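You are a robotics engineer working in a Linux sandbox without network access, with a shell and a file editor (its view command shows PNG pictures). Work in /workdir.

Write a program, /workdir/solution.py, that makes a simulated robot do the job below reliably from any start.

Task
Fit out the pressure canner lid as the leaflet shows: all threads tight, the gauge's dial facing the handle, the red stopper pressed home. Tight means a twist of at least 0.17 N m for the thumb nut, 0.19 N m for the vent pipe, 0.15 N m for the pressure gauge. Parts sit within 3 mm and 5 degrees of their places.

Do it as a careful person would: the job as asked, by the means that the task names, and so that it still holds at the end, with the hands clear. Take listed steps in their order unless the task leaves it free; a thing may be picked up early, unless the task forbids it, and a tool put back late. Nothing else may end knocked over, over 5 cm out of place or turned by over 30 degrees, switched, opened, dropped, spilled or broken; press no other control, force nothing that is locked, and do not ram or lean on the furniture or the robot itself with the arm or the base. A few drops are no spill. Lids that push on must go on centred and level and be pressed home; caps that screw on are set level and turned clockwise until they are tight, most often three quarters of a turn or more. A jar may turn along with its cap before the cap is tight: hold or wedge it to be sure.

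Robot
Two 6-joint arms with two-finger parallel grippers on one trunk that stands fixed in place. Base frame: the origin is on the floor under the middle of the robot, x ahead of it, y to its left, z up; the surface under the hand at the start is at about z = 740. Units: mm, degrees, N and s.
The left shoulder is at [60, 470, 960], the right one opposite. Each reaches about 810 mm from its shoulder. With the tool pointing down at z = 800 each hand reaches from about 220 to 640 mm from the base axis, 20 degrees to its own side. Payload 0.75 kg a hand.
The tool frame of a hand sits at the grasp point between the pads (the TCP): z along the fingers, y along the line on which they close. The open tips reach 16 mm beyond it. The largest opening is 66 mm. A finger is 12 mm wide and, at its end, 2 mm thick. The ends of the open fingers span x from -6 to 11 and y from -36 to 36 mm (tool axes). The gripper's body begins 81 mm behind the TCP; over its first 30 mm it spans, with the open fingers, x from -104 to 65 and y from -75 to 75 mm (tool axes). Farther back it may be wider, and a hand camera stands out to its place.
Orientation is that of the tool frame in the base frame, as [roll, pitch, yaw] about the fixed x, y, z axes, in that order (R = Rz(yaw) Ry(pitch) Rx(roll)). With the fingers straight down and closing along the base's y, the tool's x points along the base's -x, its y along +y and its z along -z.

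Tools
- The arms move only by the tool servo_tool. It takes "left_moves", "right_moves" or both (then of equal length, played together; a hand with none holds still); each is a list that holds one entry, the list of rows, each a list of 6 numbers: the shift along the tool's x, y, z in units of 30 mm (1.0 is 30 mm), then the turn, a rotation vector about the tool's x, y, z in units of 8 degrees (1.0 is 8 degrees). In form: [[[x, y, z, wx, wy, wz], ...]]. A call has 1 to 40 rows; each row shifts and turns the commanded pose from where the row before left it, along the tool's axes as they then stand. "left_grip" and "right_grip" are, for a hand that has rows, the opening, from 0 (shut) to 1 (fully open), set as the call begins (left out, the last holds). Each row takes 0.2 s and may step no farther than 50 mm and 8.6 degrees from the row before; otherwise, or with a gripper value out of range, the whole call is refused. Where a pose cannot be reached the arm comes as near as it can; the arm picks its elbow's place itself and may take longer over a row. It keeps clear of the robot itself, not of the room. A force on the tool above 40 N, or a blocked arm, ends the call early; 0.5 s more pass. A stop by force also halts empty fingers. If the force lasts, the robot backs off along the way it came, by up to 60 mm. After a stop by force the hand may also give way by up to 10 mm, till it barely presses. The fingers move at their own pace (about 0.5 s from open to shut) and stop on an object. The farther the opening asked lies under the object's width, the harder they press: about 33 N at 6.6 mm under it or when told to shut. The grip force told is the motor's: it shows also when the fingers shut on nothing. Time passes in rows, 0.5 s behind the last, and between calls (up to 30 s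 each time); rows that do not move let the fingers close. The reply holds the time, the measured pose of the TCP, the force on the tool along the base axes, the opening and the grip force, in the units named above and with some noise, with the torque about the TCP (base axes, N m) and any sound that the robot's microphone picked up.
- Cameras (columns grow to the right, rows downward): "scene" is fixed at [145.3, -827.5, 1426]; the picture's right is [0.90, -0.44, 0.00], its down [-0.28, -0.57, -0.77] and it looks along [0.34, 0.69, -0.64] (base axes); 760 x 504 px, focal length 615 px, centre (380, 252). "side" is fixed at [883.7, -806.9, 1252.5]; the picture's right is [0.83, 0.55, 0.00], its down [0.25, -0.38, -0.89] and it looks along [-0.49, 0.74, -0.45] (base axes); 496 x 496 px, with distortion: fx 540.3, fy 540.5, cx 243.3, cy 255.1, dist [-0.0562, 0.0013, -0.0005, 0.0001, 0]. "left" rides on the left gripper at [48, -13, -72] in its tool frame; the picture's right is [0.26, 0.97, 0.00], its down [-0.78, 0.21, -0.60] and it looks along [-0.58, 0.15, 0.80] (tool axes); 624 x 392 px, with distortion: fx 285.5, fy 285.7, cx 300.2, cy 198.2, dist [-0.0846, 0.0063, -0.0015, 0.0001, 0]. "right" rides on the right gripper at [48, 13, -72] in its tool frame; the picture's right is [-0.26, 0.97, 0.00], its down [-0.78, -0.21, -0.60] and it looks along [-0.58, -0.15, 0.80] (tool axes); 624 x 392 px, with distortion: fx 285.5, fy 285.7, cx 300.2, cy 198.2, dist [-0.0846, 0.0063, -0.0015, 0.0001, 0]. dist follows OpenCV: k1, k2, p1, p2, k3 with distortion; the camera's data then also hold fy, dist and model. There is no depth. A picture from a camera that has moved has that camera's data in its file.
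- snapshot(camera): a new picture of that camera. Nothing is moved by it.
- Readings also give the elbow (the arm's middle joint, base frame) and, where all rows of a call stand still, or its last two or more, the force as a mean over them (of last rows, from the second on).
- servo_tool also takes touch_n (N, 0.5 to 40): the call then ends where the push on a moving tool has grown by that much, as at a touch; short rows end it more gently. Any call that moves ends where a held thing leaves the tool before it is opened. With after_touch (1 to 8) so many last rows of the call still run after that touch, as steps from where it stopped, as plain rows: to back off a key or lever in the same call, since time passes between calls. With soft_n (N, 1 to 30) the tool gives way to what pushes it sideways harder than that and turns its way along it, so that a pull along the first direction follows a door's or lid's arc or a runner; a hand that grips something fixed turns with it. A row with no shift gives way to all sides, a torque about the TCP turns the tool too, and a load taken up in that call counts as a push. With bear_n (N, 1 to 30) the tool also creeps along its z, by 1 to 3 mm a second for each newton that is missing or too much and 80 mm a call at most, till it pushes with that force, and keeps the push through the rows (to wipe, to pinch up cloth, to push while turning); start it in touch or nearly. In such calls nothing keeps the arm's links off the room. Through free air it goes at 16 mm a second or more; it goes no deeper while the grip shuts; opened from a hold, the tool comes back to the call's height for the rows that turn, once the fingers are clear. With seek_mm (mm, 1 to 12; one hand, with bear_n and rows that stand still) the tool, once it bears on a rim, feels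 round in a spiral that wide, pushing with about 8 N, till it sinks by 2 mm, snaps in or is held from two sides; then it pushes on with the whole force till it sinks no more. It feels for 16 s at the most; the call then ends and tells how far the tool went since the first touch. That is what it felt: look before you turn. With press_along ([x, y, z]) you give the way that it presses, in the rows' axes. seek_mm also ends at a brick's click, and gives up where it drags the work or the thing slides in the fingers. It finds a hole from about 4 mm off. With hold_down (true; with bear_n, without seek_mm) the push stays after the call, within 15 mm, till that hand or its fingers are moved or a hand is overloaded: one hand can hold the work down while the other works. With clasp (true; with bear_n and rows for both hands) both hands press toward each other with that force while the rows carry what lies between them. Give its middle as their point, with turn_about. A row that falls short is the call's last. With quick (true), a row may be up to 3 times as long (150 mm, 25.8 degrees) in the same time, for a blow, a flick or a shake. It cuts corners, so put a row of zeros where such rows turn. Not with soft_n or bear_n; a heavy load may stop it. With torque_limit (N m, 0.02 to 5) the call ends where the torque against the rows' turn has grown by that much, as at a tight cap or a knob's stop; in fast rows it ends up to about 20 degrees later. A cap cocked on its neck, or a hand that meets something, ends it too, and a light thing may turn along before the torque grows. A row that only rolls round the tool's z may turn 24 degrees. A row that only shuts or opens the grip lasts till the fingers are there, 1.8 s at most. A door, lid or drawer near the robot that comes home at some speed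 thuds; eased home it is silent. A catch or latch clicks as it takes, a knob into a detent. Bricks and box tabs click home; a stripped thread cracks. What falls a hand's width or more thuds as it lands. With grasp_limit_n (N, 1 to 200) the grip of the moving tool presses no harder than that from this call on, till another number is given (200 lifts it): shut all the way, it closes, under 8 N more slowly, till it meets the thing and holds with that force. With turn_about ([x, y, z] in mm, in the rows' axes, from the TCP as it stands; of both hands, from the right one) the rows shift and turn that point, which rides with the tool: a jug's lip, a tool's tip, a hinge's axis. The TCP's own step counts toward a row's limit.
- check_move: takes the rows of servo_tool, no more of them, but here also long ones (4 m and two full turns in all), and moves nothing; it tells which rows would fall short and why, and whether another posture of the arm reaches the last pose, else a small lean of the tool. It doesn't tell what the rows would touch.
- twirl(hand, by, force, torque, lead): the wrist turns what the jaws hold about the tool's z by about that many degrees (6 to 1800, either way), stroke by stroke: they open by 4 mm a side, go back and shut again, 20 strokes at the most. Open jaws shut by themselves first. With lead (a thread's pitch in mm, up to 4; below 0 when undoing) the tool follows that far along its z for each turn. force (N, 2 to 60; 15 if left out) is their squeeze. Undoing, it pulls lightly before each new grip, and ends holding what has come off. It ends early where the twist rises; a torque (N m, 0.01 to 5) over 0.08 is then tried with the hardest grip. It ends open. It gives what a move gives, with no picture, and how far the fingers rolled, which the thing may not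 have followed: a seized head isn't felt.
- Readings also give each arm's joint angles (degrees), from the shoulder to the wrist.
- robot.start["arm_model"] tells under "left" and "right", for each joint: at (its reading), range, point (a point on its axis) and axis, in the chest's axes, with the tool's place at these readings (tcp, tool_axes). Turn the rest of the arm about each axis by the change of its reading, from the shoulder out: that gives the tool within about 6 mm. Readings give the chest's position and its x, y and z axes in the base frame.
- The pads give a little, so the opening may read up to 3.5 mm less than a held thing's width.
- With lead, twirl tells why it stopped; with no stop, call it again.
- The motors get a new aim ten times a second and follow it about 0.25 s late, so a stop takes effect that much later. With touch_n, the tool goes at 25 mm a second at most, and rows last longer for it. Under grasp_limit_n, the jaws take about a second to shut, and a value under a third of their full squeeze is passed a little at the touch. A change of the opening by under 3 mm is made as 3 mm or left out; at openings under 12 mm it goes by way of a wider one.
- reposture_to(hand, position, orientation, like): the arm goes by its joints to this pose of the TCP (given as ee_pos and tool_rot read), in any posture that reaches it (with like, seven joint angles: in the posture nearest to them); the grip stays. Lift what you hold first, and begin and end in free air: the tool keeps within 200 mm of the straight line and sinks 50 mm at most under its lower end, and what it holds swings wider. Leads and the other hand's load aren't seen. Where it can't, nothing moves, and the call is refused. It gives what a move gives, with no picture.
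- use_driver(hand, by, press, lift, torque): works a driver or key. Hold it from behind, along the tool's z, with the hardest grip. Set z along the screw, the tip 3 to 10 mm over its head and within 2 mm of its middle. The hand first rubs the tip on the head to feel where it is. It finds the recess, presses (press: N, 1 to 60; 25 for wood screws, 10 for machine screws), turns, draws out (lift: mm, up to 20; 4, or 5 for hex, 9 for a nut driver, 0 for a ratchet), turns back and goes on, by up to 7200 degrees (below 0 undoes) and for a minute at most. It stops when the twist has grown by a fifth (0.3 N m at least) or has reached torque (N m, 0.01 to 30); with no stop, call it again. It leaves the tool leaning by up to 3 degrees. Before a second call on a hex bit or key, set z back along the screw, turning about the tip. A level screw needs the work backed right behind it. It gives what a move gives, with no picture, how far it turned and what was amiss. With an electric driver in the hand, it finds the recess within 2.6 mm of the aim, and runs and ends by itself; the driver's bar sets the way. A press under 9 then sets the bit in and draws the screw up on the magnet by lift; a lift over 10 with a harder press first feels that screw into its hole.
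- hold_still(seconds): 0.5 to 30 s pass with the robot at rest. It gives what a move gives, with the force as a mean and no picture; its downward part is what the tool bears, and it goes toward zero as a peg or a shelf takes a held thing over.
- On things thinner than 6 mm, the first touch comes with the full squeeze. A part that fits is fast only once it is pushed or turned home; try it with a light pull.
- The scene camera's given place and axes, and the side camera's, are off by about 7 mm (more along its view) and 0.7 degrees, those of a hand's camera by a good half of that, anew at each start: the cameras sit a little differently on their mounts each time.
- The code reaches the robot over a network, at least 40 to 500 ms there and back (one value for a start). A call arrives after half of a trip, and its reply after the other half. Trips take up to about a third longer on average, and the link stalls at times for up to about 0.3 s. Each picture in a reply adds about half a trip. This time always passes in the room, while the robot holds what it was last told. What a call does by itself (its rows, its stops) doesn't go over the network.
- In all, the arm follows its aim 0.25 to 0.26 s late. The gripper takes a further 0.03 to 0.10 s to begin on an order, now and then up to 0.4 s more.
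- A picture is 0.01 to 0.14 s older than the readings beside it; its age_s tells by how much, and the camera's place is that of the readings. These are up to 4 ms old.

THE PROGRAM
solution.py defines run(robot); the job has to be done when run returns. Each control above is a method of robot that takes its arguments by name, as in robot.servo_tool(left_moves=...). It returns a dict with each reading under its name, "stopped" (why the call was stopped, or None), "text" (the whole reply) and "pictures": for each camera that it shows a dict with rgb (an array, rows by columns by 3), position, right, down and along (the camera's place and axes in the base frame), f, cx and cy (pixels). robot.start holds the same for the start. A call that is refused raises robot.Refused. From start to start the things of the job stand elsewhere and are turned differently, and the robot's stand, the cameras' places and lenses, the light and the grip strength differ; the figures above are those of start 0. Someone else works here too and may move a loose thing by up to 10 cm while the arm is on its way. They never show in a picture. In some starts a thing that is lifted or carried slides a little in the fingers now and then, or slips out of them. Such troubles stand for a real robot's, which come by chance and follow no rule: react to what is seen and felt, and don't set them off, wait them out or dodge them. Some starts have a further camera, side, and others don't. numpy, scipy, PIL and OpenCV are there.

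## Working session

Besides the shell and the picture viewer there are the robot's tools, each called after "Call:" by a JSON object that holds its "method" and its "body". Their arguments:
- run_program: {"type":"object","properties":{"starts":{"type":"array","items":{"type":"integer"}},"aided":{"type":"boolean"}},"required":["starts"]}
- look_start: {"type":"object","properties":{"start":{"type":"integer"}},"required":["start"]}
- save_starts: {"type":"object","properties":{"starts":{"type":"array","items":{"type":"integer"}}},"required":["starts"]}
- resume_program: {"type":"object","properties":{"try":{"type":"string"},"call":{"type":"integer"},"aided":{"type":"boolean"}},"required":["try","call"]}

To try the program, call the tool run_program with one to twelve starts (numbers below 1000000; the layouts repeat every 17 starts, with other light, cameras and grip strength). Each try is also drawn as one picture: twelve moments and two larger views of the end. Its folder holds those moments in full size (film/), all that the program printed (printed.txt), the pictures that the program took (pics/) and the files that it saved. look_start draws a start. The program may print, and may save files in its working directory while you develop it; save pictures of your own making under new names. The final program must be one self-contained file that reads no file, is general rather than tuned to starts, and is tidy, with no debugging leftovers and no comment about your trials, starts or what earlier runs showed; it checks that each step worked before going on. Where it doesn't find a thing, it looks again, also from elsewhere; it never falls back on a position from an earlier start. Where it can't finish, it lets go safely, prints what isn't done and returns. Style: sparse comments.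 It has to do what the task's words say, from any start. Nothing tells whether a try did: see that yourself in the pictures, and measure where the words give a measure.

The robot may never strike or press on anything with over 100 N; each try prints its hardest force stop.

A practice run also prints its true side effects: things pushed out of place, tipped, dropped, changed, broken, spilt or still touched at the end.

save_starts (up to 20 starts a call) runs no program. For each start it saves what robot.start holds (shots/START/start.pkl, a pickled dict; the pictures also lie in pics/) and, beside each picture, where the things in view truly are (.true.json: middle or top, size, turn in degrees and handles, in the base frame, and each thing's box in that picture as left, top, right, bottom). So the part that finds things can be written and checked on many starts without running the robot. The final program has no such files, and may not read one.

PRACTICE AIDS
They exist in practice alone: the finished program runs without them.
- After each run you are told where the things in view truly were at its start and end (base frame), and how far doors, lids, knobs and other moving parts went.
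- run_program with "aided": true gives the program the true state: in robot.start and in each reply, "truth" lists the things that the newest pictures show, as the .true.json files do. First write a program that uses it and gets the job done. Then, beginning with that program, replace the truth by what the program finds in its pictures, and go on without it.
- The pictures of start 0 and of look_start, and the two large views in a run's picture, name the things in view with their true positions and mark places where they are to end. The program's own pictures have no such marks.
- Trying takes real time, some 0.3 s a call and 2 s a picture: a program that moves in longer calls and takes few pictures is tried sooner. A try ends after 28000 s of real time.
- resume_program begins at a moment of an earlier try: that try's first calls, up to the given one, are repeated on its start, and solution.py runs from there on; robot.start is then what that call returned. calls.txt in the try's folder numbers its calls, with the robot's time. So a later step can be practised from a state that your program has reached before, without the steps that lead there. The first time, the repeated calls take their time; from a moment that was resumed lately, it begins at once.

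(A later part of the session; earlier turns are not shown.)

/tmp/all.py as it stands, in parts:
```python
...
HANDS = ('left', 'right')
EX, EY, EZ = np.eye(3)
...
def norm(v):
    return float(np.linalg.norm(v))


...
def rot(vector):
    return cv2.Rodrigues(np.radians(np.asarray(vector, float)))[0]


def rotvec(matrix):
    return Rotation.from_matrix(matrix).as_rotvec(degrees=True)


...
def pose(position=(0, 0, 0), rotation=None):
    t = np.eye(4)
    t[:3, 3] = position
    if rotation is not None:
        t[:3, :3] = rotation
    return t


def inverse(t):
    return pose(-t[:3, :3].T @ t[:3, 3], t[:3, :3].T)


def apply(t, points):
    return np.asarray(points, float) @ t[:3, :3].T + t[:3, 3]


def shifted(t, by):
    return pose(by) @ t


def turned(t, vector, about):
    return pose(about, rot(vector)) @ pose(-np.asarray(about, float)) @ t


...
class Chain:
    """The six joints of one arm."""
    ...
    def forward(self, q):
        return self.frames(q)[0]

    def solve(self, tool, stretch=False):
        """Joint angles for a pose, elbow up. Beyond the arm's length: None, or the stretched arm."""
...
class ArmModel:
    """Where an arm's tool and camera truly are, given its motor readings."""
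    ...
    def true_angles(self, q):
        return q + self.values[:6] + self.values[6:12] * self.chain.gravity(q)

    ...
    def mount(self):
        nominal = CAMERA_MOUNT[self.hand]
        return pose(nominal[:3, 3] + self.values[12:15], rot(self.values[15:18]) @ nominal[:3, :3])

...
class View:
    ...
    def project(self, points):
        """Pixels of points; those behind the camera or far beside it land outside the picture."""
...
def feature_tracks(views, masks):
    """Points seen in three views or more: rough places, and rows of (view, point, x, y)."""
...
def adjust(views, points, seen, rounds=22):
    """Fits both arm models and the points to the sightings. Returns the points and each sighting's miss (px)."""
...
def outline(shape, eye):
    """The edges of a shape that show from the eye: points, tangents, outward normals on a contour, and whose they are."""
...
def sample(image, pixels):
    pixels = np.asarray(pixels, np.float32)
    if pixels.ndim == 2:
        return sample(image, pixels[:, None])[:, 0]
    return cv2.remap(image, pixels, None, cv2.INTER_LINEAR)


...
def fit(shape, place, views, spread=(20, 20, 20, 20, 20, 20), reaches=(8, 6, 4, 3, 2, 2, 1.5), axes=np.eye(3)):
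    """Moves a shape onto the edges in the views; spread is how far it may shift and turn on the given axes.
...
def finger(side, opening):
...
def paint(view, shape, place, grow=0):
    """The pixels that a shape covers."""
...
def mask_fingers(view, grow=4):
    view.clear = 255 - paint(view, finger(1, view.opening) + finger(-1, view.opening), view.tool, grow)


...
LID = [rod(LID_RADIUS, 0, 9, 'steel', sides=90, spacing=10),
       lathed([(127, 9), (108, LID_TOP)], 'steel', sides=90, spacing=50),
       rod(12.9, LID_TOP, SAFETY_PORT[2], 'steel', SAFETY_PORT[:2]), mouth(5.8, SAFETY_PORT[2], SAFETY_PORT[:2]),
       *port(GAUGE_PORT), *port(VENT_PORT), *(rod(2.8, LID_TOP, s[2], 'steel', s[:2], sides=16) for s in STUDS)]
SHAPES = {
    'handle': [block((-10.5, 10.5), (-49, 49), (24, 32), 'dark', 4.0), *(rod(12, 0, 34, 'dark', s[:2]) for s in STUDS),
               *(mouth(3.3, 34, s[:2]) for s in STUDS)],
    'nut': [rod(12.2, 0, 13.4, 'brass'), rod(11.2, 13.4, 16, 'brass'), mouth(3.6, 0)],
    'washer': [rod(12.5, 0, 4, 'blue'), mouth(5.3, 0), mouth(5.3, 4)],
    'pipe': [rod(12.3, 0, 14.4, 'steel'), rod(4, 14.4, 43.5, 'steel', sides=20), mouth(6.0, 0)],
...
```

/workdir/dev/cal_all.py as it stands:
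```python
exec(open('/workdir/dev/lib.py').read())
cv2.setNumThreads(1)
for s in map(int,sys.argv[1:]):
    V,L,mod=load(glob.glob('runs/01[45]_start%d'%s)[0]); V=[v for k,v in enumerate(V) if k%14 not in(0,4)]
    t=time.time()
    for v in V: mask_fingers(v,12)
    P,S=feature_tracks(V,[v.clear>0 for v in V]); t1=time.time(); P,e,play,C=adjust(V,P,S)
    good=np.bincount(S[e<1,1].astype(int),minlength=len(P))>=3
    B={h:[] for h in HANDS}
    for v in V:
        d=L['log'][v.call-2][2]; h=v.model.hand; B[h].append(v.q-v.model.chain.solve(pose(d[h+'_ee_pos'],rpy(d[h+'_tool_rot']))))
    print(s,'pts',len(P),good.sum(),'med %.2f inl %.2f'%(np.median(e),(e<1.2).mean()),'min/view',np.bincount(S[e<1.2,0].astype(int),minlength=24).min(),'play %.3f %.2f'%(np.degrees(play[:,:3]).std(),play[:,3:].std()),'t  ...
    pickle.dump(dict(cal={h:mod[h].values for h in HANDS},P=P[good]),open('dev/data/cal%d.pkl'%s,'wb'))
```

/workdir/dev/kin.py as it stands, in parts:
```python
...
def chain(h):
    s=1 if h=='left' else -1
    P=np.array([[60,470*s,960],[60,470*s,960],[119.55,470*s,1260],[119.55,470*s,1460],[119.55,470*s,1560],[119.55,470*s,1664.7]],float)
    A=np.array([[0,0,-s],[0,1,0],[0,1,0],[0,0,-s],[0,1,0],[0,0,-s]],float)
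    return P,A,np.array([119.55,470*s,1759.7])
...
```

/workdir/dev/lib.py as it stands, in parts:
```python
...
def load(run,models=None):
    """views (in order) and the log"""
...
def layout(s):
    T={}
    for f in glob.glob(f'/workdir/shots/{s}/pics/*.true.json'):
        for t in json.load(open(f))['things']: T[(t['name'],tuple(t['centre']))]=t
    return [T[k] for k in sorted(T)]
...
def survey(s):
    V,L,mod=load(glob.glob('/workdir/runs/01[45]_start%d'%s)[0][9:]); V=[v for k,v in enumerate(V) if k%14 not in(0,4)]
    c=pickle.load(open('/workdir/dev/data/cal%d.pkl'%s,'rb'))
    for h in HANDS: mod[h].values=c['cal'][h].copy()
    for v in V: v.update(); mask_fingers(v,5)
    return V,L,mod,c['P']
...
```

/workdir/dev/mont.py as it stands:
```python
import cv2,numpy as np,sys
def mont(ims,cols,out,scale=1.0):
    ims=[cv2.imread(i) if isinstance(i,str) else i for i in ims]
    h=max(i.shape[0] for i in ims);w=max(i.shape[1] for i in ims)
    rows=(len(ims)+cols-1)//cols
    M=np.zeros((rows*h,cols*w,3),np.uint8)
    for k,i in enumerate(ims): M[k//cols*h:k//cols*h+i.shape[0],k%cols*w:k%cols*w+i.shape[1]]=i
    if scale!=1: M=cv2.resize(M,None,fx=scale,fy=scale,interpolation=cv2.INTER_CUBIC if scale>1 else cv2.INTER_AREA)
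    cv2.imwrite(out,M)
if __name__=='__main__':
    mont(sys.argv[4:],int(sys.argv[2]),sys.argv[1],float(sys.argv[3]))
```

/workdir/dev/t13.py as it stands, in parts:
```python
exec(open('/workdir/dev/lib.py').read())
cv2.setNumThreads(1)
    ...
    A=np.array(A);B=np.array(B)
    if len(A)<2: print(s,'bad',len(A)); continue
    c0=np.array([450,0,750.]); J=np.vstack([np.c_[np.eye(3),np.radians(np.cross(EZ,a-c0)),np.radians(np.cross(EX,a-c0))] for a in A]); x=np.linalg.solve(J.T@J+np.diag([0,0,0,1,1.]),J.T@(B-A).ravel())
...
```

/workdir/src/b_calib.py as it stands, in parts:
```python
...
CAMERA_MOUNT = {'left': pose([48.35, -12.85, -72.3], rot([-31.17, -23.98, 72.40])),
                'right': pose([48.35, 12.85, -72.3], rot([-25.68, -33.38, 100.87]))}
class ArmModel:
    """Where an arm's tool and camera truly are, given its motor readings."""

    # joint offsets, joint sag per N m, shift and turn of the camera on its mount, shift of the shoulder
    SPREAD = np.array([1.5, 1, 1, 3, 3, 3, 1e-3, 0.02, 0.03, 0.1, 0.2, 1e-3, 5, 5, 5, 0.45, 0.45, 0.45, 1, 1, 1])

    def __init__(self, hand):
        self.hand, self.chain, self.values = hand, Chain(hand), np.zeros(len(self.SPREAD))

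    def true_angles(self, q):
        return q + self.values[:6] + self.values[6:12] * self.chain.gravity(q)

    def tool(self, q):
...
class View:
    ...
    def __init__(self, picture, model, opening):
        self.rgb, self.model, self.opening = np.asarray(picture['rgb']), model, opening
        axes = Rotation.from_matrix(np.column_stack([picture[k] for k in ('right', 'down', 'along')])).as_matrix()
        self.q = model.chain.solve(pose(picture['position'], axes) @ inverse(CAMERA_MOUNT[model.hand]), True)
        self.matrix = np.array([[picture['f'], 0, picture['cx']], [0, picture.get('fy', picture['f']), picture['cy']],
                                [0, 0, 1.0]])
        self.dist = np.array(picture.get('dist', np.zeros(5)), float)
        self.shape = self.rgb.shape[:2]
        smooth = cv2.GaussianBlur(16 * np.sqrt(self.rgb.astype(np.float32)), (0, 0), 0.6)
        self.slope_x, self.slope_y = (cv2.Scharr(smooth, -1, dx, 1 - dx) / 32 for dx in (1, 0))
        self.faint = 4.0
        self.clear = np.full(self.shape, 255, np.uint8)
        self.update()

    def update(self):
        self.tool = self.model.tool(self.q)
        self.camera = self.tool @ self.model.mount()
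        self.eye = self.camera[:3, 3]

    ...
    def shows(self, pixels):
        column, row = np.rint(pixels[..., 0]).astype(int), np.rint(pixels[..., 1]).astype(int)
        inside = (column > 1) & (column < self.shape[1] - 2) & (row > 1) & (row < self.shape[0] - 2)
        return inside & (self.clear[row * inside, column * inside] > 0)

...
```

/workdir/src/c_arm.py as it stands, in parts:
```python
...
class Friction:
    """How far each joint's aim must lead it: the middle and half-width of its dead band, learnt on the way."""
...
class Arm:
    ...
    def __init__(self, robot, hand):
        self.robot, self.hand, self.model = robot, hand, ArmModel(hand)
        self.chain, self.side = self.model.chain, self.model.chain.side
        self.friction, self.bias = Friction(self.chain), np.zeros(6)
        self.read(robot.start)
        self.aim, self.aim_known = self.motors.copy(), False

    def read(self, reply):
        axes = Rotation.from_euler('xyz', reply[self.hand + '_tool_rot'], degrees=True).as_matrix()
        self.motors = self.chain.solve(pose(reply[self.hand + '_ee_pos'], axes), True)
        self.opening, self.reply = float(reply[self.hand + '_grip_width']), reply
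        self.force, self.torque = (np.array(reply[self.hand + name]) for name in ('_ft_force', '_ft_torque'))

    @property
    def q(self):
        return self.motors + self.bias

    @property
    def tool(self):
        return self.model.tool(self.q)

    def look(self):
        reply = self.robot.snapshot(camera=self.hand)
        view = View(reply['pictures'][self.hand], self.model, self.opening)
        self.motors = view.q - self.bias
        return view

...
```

```bash
cd /workdir; python3 - <<'E'
p='/workdir/src/b_calib.py'; s=open(p).read()
s=s.replace("0.45, 0.45, 0.45, 1, 1, 1])","0.45, 0.45, 0.45, 5, 5, 5])")
s=s.replace("""        self.hand, self.chain, self.values = hand, Chain(hand), np.zeros(len(self.SPREAD))
""","""        self.hand, self.chain, self.values = hand, Chain(hand), np.zeros(len(self.SPREAD))
        self.camera_offset = np.zeros(3)
""")
s=s.replace("""        self.q = model.chain.solve(pose(picture['position'], axes) @ inverse(CAMERA_MOUNT[model.hand]), True)
""","""        self.given = pose(picture['position'], axes) @ inverse(CAMERA_MOUNT[model.hand])
""")
s=s.replace("""    def update(self):
""","""    def update(self):
        self.q = self.model.chain.solve(shifted(self.given, -self.model.camera_offset), True)
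""")
open(p,'w').write(s)
p='/workdir/src/c_arm.py'; s=open(p).read()
s=s.replace("self.friction, self.bias = Friction(self.chain), np.zeros(6)","self.friction = Friction(self.chain)")
s=s.replace('''    @property
    def q(self):
        return self.motors + self.bias

''','')
s=s.replace("self.motors = view.q - self.bias","self.motors = view.q").replace(" - self.bias","").replace("self.motors","self.q")
open(p,'w').write(s)
p='/workdir/dev/cal_all.py'; s=open(p).read()
a=s.index("    B={h:[]"); b=s.index("    print(s,")
s=s[:a]+s[b:]
s=s.replace("    t=time.time()\n","""    t=time.time()
    for h in HANDS: mod[h].camera_offset=np.mean([v.given[:3,3]-L['log'][v.call-2][2][h+'_ee_pos'] for v in V if v.model.hand==h],0)
    for v in V: v.update()
""").replace(",'bias',np.mean(B['left'],0)[:5],'sd',np.std(B['left'],0)[:5])",",mod['left'].values[18:],'sd',np.sqrt(np.diag(C))[[0,1,2,3,4,5,12,13,14]])").replace("P=P[good])","P=P[good],off={h:mod[h].camera_offset for h in HANDS})")
open(p,'w').write(s)
p='/workdir/dev/lib.py'; s=open(p).read()
s=s.replace("mod[h].values=c['cal'][h].copy()","mod[h].values=c['cal'][h].copy(); mod[h].camera_offset=c['off'][h]")
open(p,'w').write(s)
E
cat > dev/par.sh <<'E'
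#!/bin/bash
cd /workdir; export OMP_NUM_THREADS=1 OPENBLAS_NUM_THREADS=1
python3 $1 0 1 2 3 4 5 6 7 8 > /tmp/a.txt 2>&1 &  python3 $1 9 10 11 12 13 14 15 16 > /tmp/b.txt 2>&1; wait; cat /tmp/a.txt /tmp/b.txt
E
chmod +x dev/par.sh; dev/par.sh dev/cal_all.py | cut -c1-170;  dev/par.sh dev/t13.py | cut -c1-50
```

```text
0 pts 239 162 med 0.29 inl 0.80 min/view 3 play 0.007 0.04 t 11 0 [0.53 0.64 0.8 ] sd [0.39 0.14 0.13 0.02 0.04 0.44 0.21 0.39 0.41]
1 pts 281 194 med 0.31 inl 0.81 min/view 0 play 0.008 0.05 t 9 0 [ 0.03 -1.76 -1.34] sd [0.39 0.18 0.14 0.02 0.04 0.44 0.22 0.48 0.48]
2 pts 373 249 med 0.32 inl 0.80 min/view 10 play 0.009 0.05 t 8 0 [1.1  0.33 0.59] sd [0.39 0.13 0.13 0.01 0.03 0.44 0.19 0.42 0.33]
3 pts 197 123 med 0.34 inl 0.76 min/view 7 play 0.009 0.05 t 7 0 [ 0.18  3.16 -0.46] sd [0.39 0.13 0.13 0.02 0.04 0.44 0.23 0.42 0.39]
4 pts 271 148 med 0.34 inl 0.74 min/view 6 play 0.020 0.12 t 8 0 [ 1.44  0.82 -0.63] sd [0.39 0.17 0.14 0.02 0.04 0.44 0.24 0.44 0.41]
5 pts 222 151 med 0.33 inl 0.79 min/view 1 play 0.008 0.05 t 7 0 [-0.54 -0.38  0.34] sd [0.39 0.17 0.14 0.01 0.04 0.44 0.21 0.43 0.38]
6 pts 288 194 med 0.31 inl 0.80 min/view 12 play 0.010 0.06 t 7 0 [-0.61 -0.61 -3.31] sd [0.39 0.13 0.13 0.02 0.03 0.44 0.2  0.4  0.36]
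7 pts 291 207 med 0.33 inl 0.80 min/view 8 play 0.011 0.06 t 9 0 [0.1  0.4  0.09] sd [0.39 0.14 0.13 0.01 0.04 0.44 0.2  0.44 0.35]
8 pts 332 229 med 0.30 inl 0.82 min/view 10 play 0.010 0.06 t 8 0 [ 0.9  -0.19  1.72] sd [0.39 0.12 0.13 0.01 0.04 0.44 0.19 0.4  0.36]
9 pts 303 219 med 0.31 inl 0.81 min/view 9 play 0.008 0.05 t 8 0 [-0.73 -0.17 -0.8 ] sd [0.39 0.13 0.13 0.01 0.03 0.44 0.2  0.4  0.36]
10 pts 280 167 med 0.30 inl 0.80 min/view 6 play 0.008 0.05 t 7 0 [-1.33  0.94  0.  ] sd [0.39 0.14 0.13 0.02 0.04 0.44 0.21 0.4  0.41]
11 pts 234 153 med 0.31 inl 0.79 min/view 0 play 0.010 0.06 t 10 0 [ 0.3  -1.28 -2.2 ] sd [0.39 0.16 0.14 0.02 0.04 0.44 0.23 0.4  0.44]
12 pts 288 186 med 0.32 inl 0.79 min/view 6 play 0.007 0.04 t 9 0 [ 0.7  -0.25  0.98] sd [0.39 0.15 0.13 0.02 0.04 0.44 0.21 0.41 0.39]
13 pts 291 197 med 0.33 inl 0.81 min/view 4 play 0.007 0.04 t 9 0 [-0.95 -0.16 -1.66] sd [0.39 0.16 0.13 0.02 0.04 0.44 0.21 0.46 0.36]
14 pts 293 204 med 0.30 inl 0.81 min/view 7 play 0.009 0.04 t 9 0 [1.   2.87 0.51] sd [0.39 0.13 0.13 0.02 0.03 0.44 0.21 0.4  0.37]
15 pts 250 140 med 0.38 inl 0.75 min/view 3 play 0.008 0.04 t 10 0 [-1.34  2.64 -1.44] sd [0.39 0.16 0.14 0.02 0.04 0.44 0.24 0.47 0.4 ]
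16 pts 290 183 med 0.29 inl 0.78 min/view 7 play 0.008 0.05 t 11 0 [-0.6   1.75 -1.46] sd [0.39 0.13 0.13 0.01 0.04 0.44 0.21 0.42 0.39]
0 [-0.1 -1.5 -0.4 -0.2  0. ] [0.5 0.6 0.8]  ha69(1
1 [ 4.   3.4  2.4  0.3 -0. ] [ 0.  -1.8 -1.3]  ha6
2 [ 1.7 -1.7  2.1  0.   0.1] [1.1 0.3 0.6]  ha70(0
3 [ 9.   0.2 -1.1  0.   0. ] [ 0.2  3.2 -0.5]  ha7
4 [-0.7 -3.4  0.6 -0.3  0.1] [ 1.4  0.8 -0.6]  ha7
5 [-1.5 -1.2 -1.  -0.2 -0. ] [-0.5 -0.4  0.3]  ha7
6 [-5.   3.5 -2.   0.3 -0.4] [-0.6 -0.6 -3.3]  ha6
7 [ 0.1  0.3  1.7  0.  -0. ] [0.1 0.4 0.1]  ha74(0
8 [ 0.7 -3.8 -1.  -0.2  0.2] [ 0.9 -0.2  1.7]  ha7
9 [ 1.9 -2.2 -1.3 -0.4 -0. ] [-0.7 -0.2 -0.8]  ha7
10 [-1.6 -3.7  1.1 -0.5  0. ] [-1.3  0.9  0. ]  ha
11 [-2.7  2.7  1.1  0.3 -0.2] [ 0.3 -1.3 -2.2]  ha
12 [ 2.3 -0.8  0.6 -0.   0. ] [ 0.7 -0.2  1. ]  ha
13 [ 1.1  1.7  0.7  0.1 -0.2] [-0.9 -0.2 -1.7]  ha
14 [-0.1  3.3  0.8  0.7  0.1] [1.  2.9 0.5]  ha71(
15 [-2.7 -4.7  0.9 -0.7 -0.2] [-1.3  2.6 -1.4]  ha
16 [ 3.6 -7.5 -1.2 -0.9 -0. ] [-0.6  1.7 -1.5]  ha
```

```bash
cd /workdir; cat > dev/t14.py <<'E'
exec(open('/workdir/dev/lib.py').read())
cv2.setNumThreads(1)
base=ArmModel.SPREAD.copy()
class M2(ArmModel):
    def tool(self,q):
        x=self.values[21:]; ch=self.chain; keep=ch.links.copy(),ch.axes.copy()
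        ch.links[1]+=[x[2],0,x[3]]; ch.links[3]+=[x[4],x[5],x[6]]; ch.links[4]+=[x[7],x[8],0]
        qq=self.true_angles(q)+x[9:15]*np.sin(np.radians(q))+x[15:21]*np.radians(q)
        T=turned(ch.forward(qq),[x[0],x[1],0],ch.shoulder-127*EZ); ch.links,ch.axes=keep
        return shifted(T,self.values[18:21])
    def camera_slopes(self,q):
        v=self.values.copy(); C=self.tool(q)@self.mount(); S=np.zeros((6,len(v)))
        for k in np.flatnonzero(ArmModel.SPREAD>2e-3):
            self.values=v.copy(); self.values[k]+=1e-3; D=self.tool(q)@self.mount(); S[:,k]=np.r_[np.radians(rotvec(D[:3,:3]@C[:3,:3].T)),D[:3,3]-C[:3,3]]/1e-3
        self.values=v; return C,S
for s in map(int,sys.argv[1:]):
    V,L,mod,_=survey(s)
    for v in V: mask_fingers(v,12)
    P0,S=feature_tracks(V,[v.clear>0 for v in V]); e0=1e-3
    for name,sh,ex in(('none',e0,{}),('shift',5,{}),('tilt',e0,{0:.5,1:.5}),('shift+tilt',5,{0:.5,1:.5}),('links',e0,{k:2 for k in range(2,9)}),('gain',e0,{k:.5 for k in range(15,21)}),('all',5,{**{k:.5 for k in range(21)},**{k:2 for k in range(2,9)}})):
        ArmModel.SPREAD=np.r_[base[:18],[sh]*3,[ex.get(k,e0) for k in range(21)]]
        m={h:M2(h) for h in HANDS}
        for h in HANDS: m[h].values[:18]=mod[h].values[:18]; m[h].camera_offset=mod[h].camera_offset
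        for v in V: v.model=m[v.model.hand]; v.update()
        P,e,play,C=adjust(V,P0,S,20); cost=np.log1p((np.minimum(e,2)/.5)**2).sum()*.25/.16+(play[:,:3]**2).sum()/16e-8+(play[:,3:]**2).sum()/.0225
        print(s,'%-10s %.0f'%(name,cost),[np.round(m[h].values[18:][ArmModel.SPREAD[18:]>2e-3],1).tolist() for h in HANDS] if name!='all' else '',m['left'].values[12:15])
    ArmModel.SPREAD=base
E
export OMP_NUM_THREADS=1 OPENBLAS_NUM_THREADS=1; (python3 dev/t14.py 3 6 > /tmp/a.txt 2>&1 &  python3 dev/t14.py 16 4 > /tmp/b.txt 2>&1; wait); cat /tmp/a.txt /tmp/b.txt
```

```text
3 none       1279 [[], []] [ 0.82 -2.01  3.86]
3 shift      1223 [[0.2, 3.2, 0.1], [-0.2, -3.2, -0.1]] [ 0.9  -2.07  4.71]
3 tilt       1278 [[-0.0, 0.0], [-0.0, -0.0]] [ 0.83 -1.98  3.9 ]
3 shift+tilt 1223 [[0.2, 3.2, -0.1, -0.0, 0.0], [-0.2, -3.2, 0.1, 0.0, -0.0]] [ 0.94 -2.07  4.64]
3 links      1217 [[0.2, -1.2, -0.4, 0.1, -2.6, -0.6, 0.1], [-0.0, -2.0, -0.7, -0.2, -2.1, 0.4, -0.2]] [ 0.67 -2.12  4.36]
3 gain       1249 [[0.0, -0.1, -0.2, 0.0, -0.0, 0.0], [-0.1, -0.2, -0.2, 0.1, 0.0, 0.0]] [ 1.24 -2.17  3.48]
3 all        1200  [ 1.28 -2.22  5.45]
6 none       1677 [[], []] [-0.36  0.46 -0.67]
6 shift      1624 [[-0.6, -0.6, -3.3], [0.6, 0.6, 3.3]] [-0.22  0.46 -2.19]
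6 tilt       1570 [[0.5, -0.2], [0.1, 0.2]] [-0.41  0.55 -2.07]
6 shift+tilt 1568 [[-0.6, -0.3, -1.3, 0.3, -0.2], [0.6, 0.3, 1.3, -0.1, 0.2]] [-0.4   0.57 -2.16]
6 links      1619 [[-0.3, -0.9, 0.9, 0.0, -0.6, -0.4, -0.0], [-0.6, 0.2, -1.3, 0.0, 2.0, -2.0, 0.0]] [-0.36  0.55 -1.89]
6 gain       1634 [[-0.2, -0.1, -0.2, -0.1, -0.3, -0.1], [0.1, -0.1, -0.1, -0.2, -0.0, 0.0]] [-1.16  0.48 -0.05]
6 all        1540  [-0.57  0.5  -0.26]
16 none       1787 [[], []] [ 2.05 -1.59 -3.32]
16 shift      1773 [[-0.6, 1.5, -1.3], [0.6, -1.5, 1.3]] [ 2.14 -1.63 -3.58]
16 tilt       1770 [[0.4, 0.0], [-0.0, -0.0]] [ 2.23 -1.55 -3.96]
16 shift+tilt 1765 [[-0.6, 1.3, -0.9, 0.3, 0.0], [0.6, -1.3, 0.9, -0.1, -0.0]] [ 2.25 -1.5  -3.73]
16 links      1765 [[0.2, -1.6, -1.0, 0.2, -1.2, -1.0, 0.2], [-0.4, -0.1, -1.0, 0.2, 0.3, 0.2, 0.2]] [ 2.   -1.47 -2.74]
16 gain       1756 [[-0.1, -0.3, -0.2, -0.1, 0.0, -0.0], [0.0, -0.1, -0.1, 0.0, 0.1, 0.1]] [ 1.62 -1.53 -3.54]
16 all        1731  [ 2.14 -1.5  -1.76]
4 none       2096 [[], []] [-0.3  -1.68 -5.14]
4 shift      2092 [[1.5, 1.0, -0.0], [-1.5, -1.0, 0.0]] [-0.22 -1.7  -4.78]
4 tilt       2075 [[0.3, -0.2], [-0.3, 0.2]] [-0.18 -1.46 -5.04]
4 shift+tilt 2072 [[1.4, 0.9, 0.1, 0.3, -0.2], [-1.4, -0.9, -0.1, -0.3, 0.2]] [-0.16 -1.56 -4.85]
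4 links      2084 [[0.0, -1.1, 0.1, -0.1, -1.6, -0.6, -0.2], [0.4, -0.4, 0.1, -0.3, -0.4, -1.2, -0.3]] [-0.12 -1.53 -5.17]
4 gain       2078 [[-0.1, -0.4, -0.4, -0.1, -0.4, -0.0], [-0.0, -0.3, -0.2, -0.1, -0.2, -0.0]] [-0.62 -1.72 -4.11]
4 all        1998  [ 0.11 -1.13 -3.42]
```

```bash
cd /workdir; cat > dev/t15.py <<'E'
exec(open('/workdir/dev/lib.py').read())
cv2.setNumThreads(1)
R=[];ims=[]
for s in range(17):
    V,L,mod,_=survey(s); o=''
    for h in HANDS:
        vs=[v for v in V if v.model.hand==h]
        for v in vs: v.clear[:]=255; v.camera=v.model.mount(); v.eye=v.camera[:3,3]
        sh=finger(1,66)[:1]+finger(-1,66)[:1]
        T,sc,C=fit(sh,np.eye(4),vs,(3,3,3,.01,.01,.01),(8,6,4,3,2,2,1.5)); R.append(T[:3,3]); o+=' %s %.2f'%(T[:3,3],sc)
        if s in(6,16):
            im=vs[3].rgb[...,::-1].copy()
            for u in vs[3].project(apply(T,outline(sh,apply(inverse(T),vs[3].eye))[0])): cv2.circle(im,tuple(np.rint(u).astype(int).tolist()),1,(0,0,255),-1)
            ims.append(im)
    print(s,o)
R=np.array(R); print(R[::2].mean(0),R[::2].std(0),R[1::2].mean(0),R[1::2].std(0)); mont(ims,2,'v/m.png')
E
python3 dev/t15.py
```

```text
0  [ 0.03 -0.22  0.23] 0.37 [-0.28  0.11  0.46] 0.41
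1  [0.53 0.51 0.59] 0.37 [0.09 0.49 0.07] 0.39
2  [-0.09  0.05  0.23] 0.38 [-0.06  0.63  0.46] 0.35
3  [ 0.22 -0.21 -0.44] 0.39 [-0.2   0.58  0.04] 0.44
4  [ 0.06  0.25 -0.43] 0.38 [-0.05  0.85  0.9 ] 0.40
5  [0.04 0.27 0.19] 0.38 [-0.47  0.42 -0.16] 0.39
6  [0.23 0.08 0.32] 0.40 [ 0.03 -0.43  0.57] 0.38
7  [ 0.24 -0.09 -0.15] 0.37 [-0.6   0.82  1.78] 0.39
8  [-0.08 -0.42  0.98] 0.35 [0.23 0.63 0.68] 0.35
9  [-1.   -0.21  2.81] 0.39 [-0.26  0.48 -0.13] 0.37
10  [-0.32 -0.12  0.84] 0.31 [ 0.14  0.49 -0.14] 0.41
11  [ 0.04 -0.15  0.28] 0.30 [-0.44  0.88  0.36] 0.43
12  [0.22 0.03 0.48] 0.40 [-0.04  0.43  0.36] 0.43
13  [ 0.   -0.18  0.42] 0.39 [0.17 0.3  1.09] 0.39
14  [ 0.15 -0.24  0.52] 0.39 [ 0.39 -0.06  0.14] 0.37
15  [0.34 0.33 0.62] 0.41 [0.03 0.13 0.35] 0.44
16  [0.21 0.18 0.22] 0.37 [ 0.15 -0.1   0.54] 0.43
[ 0.05 -0.01  0.45] [0.32 0.24 0.7 ] [-0.07  0.39  0.43] [0.26 0.35 0.48]
```

View /workdir/v/m.png

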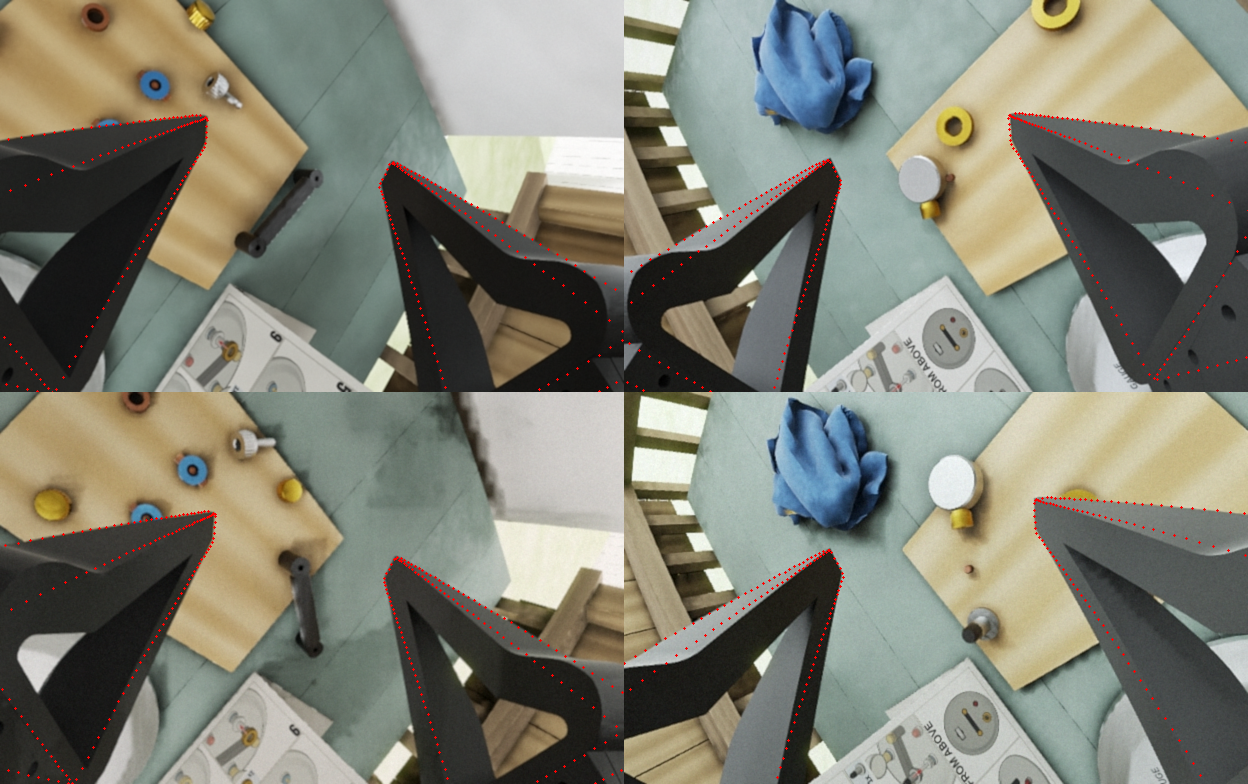

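```bash
cd /workdir; sed -i 's/0.45, 0.45, 0.45, 5, 5, 5\])/0.45, 0.45, 0.45, 2, 2, 2])/' src/b_calib.py; cat > dev/t16.py <<'E'
exec(open('/workdir/dev/lib.py').read())
rng=np.random.default_rng(0); D={}; tabs=[]
X,Y=np.meshgrid(np.arange(700,330,-6.),np.arange(520,-520,-6.),indexing='ij'); G=np.dstack([X,Y,np.full(X.shape,745.)])
for s in range(17):
    V,L,mod,P=survey(s); parts,F=pickle.load(open('dev/data/parts%d.pkl'%s,'rb')); lay=layout(s)
    inb=np.zeros(X.shape,bool); free=np.ones(X.shape,bool)
    for t in lay:
        c=apply(F,t['centre']); d=(G-c)@rot((t['yaw']+90)*EZ)
        if 'board' in t['name']: inb|=(np.abs(d[...,0])<135)&(np.abs(d[...,1])<95); free&=(np.abs(d[...,0])>165)|(np.abs(d[...,1])>125)
        if t['name']=='canner lid': free&=(np.hypot(d[...,0],d[...,1])>170)&((X<c[0]+140)|(np.abs(Y-c[1])>340)); lid=pose(c-[0,0,40])
    for h in HANDS:
        vs=[v for v in V if v.model.hand==h]; lg=lambda c:np.log(c.astype(float)+4)
        get=lambda v,m: lg(sample(v.rgb,v.project(G))[m&v.shows(v.project(G))&((v.eye[2]-745)/np.linalg.norm(G-v.eye,axis=2)>.5)])
        ref=np.median(np.vstack([get(v,free) for v in vs]),0); tabs.append(np.r_[np.exp(ref)-4,np.std([np.median(get(v,free)) for v in vs if len(get(v,free))>50])])
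        def add(k,px):
            if len(px): D.setdefault(k,[]).append((px-ref)[rng.integers(0,len(px),12)])
        for v in vs:
            add('table',get(v,free)); add('board',get(v,inb))
            for k,T,sc in parts+[('lid',lid,1)]:
                if norm(T[:3,3]-v.eye)>400: continue
                sh=[LID[1]] if k=='lid' else SHAPES[k]
                for tone in set(x.tone for x in sh)-{'hole'}:
                    m=cv2.erode(paint(v,[x for x in sh if x.tone==tone],T),np.ones((3,3)))&v.clear&~paint(v,[x for x in sh if x.tone!=tone] ,T,1)
                    add('lid' if k=='lid' else tone,lg(v.rgb[m>0]))
tabs=np.array(tabs); print(tabs.min(0),tabs.mean(0),tabs.max(0)); print(np.std(np.log(tabs[:,[0,2]]/tabs[:,[1]]),0))
col=dict(table=(0,160,0),board=(0,140,255),brass=(0,200,200),blue=(255,0,0),red=(0,0,255),dark=(0,0,0),steel=(200,0,200),lid=(150,150,150))
A=np.full((700,700,3),255,np.uint8);B=A.copy()
for k,c in col.items():
    d=np.vstack(D[k]); a,b,l=d[:,0]-d[:,1],d[:,2]-d[:,1],d.mean(1); print('%-6s'%k,*[np.percentile(x,[2,10,50,90,98]) for x in(a,b,l)])
    for i in rng.integers(0,len(d),1500):
        cv2.circle(A,(int(250+a[i]*300),int(200-b[i]*300)),1,c,-1); cv2.circle(B,(int(250+a[i]*300),int(200-l[i]*250)),1,c,-1)
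mont([A,B],2,'v/m.png')
E
python3 dev/t16.py
```

```text
[108.   119.   108.     0.03] [142.28 160.5  156.59   0.1 ] [190.   201.   194.     0.16]
[0.04 0.04]
table  [-0.23 -0.02  0.    0.04  0.1 ] [-0.06 -0.03 -0.    0.01  0.27] [-1.21 -0.26 -0.01  0.15  0.27]
board  [0.09 0.15 0.22 0.3  0.39] [-0.8  -0.34 -0.22 -0.1   0.05] [-1.15 -0.28  0.09  0.25  0.35]
brass  [0.13 0.19 0.33 0.49 0.6 ] [-1.67 -1.33 -1.05 -0.52 -0.1 ] [-1.43 -1.03 -0.54  0.06  0.33]
blue   [-0.59 -0.57 -0.46 -0.25 -0.05] [0.16 0.25 0.33 0.41 0.45] [-0.76 -0.43 -0.25 -0.09 -0.01]
red    [0.74 1.08 1.36 1.59 1.66] [-0.39 -0.27 -0.13 -0.04  0.  ] [-1.37 -1.02 -0.75 -0.48 -0.35]
dark   [0.01 0.07 0.12 0.24 0.34] [-0.37 -0.22 -0.01  0.05  0.07] [-1.59 -1.32 -0.88 -0.39 -0.02]
steel  [0.05 0.08 0.12 0.23 0.33] [-0.36 -0.17  0.01  0.04  0.06] [-0.75 -0.39  0.02  0.34  0.51]
lid    [0.06 0.08 0.11 0.13 0.16] [-0.04 -0.01  0.03  0.05  0.07] [-0.62 -0.07  0.18  0.43  0.56]
```

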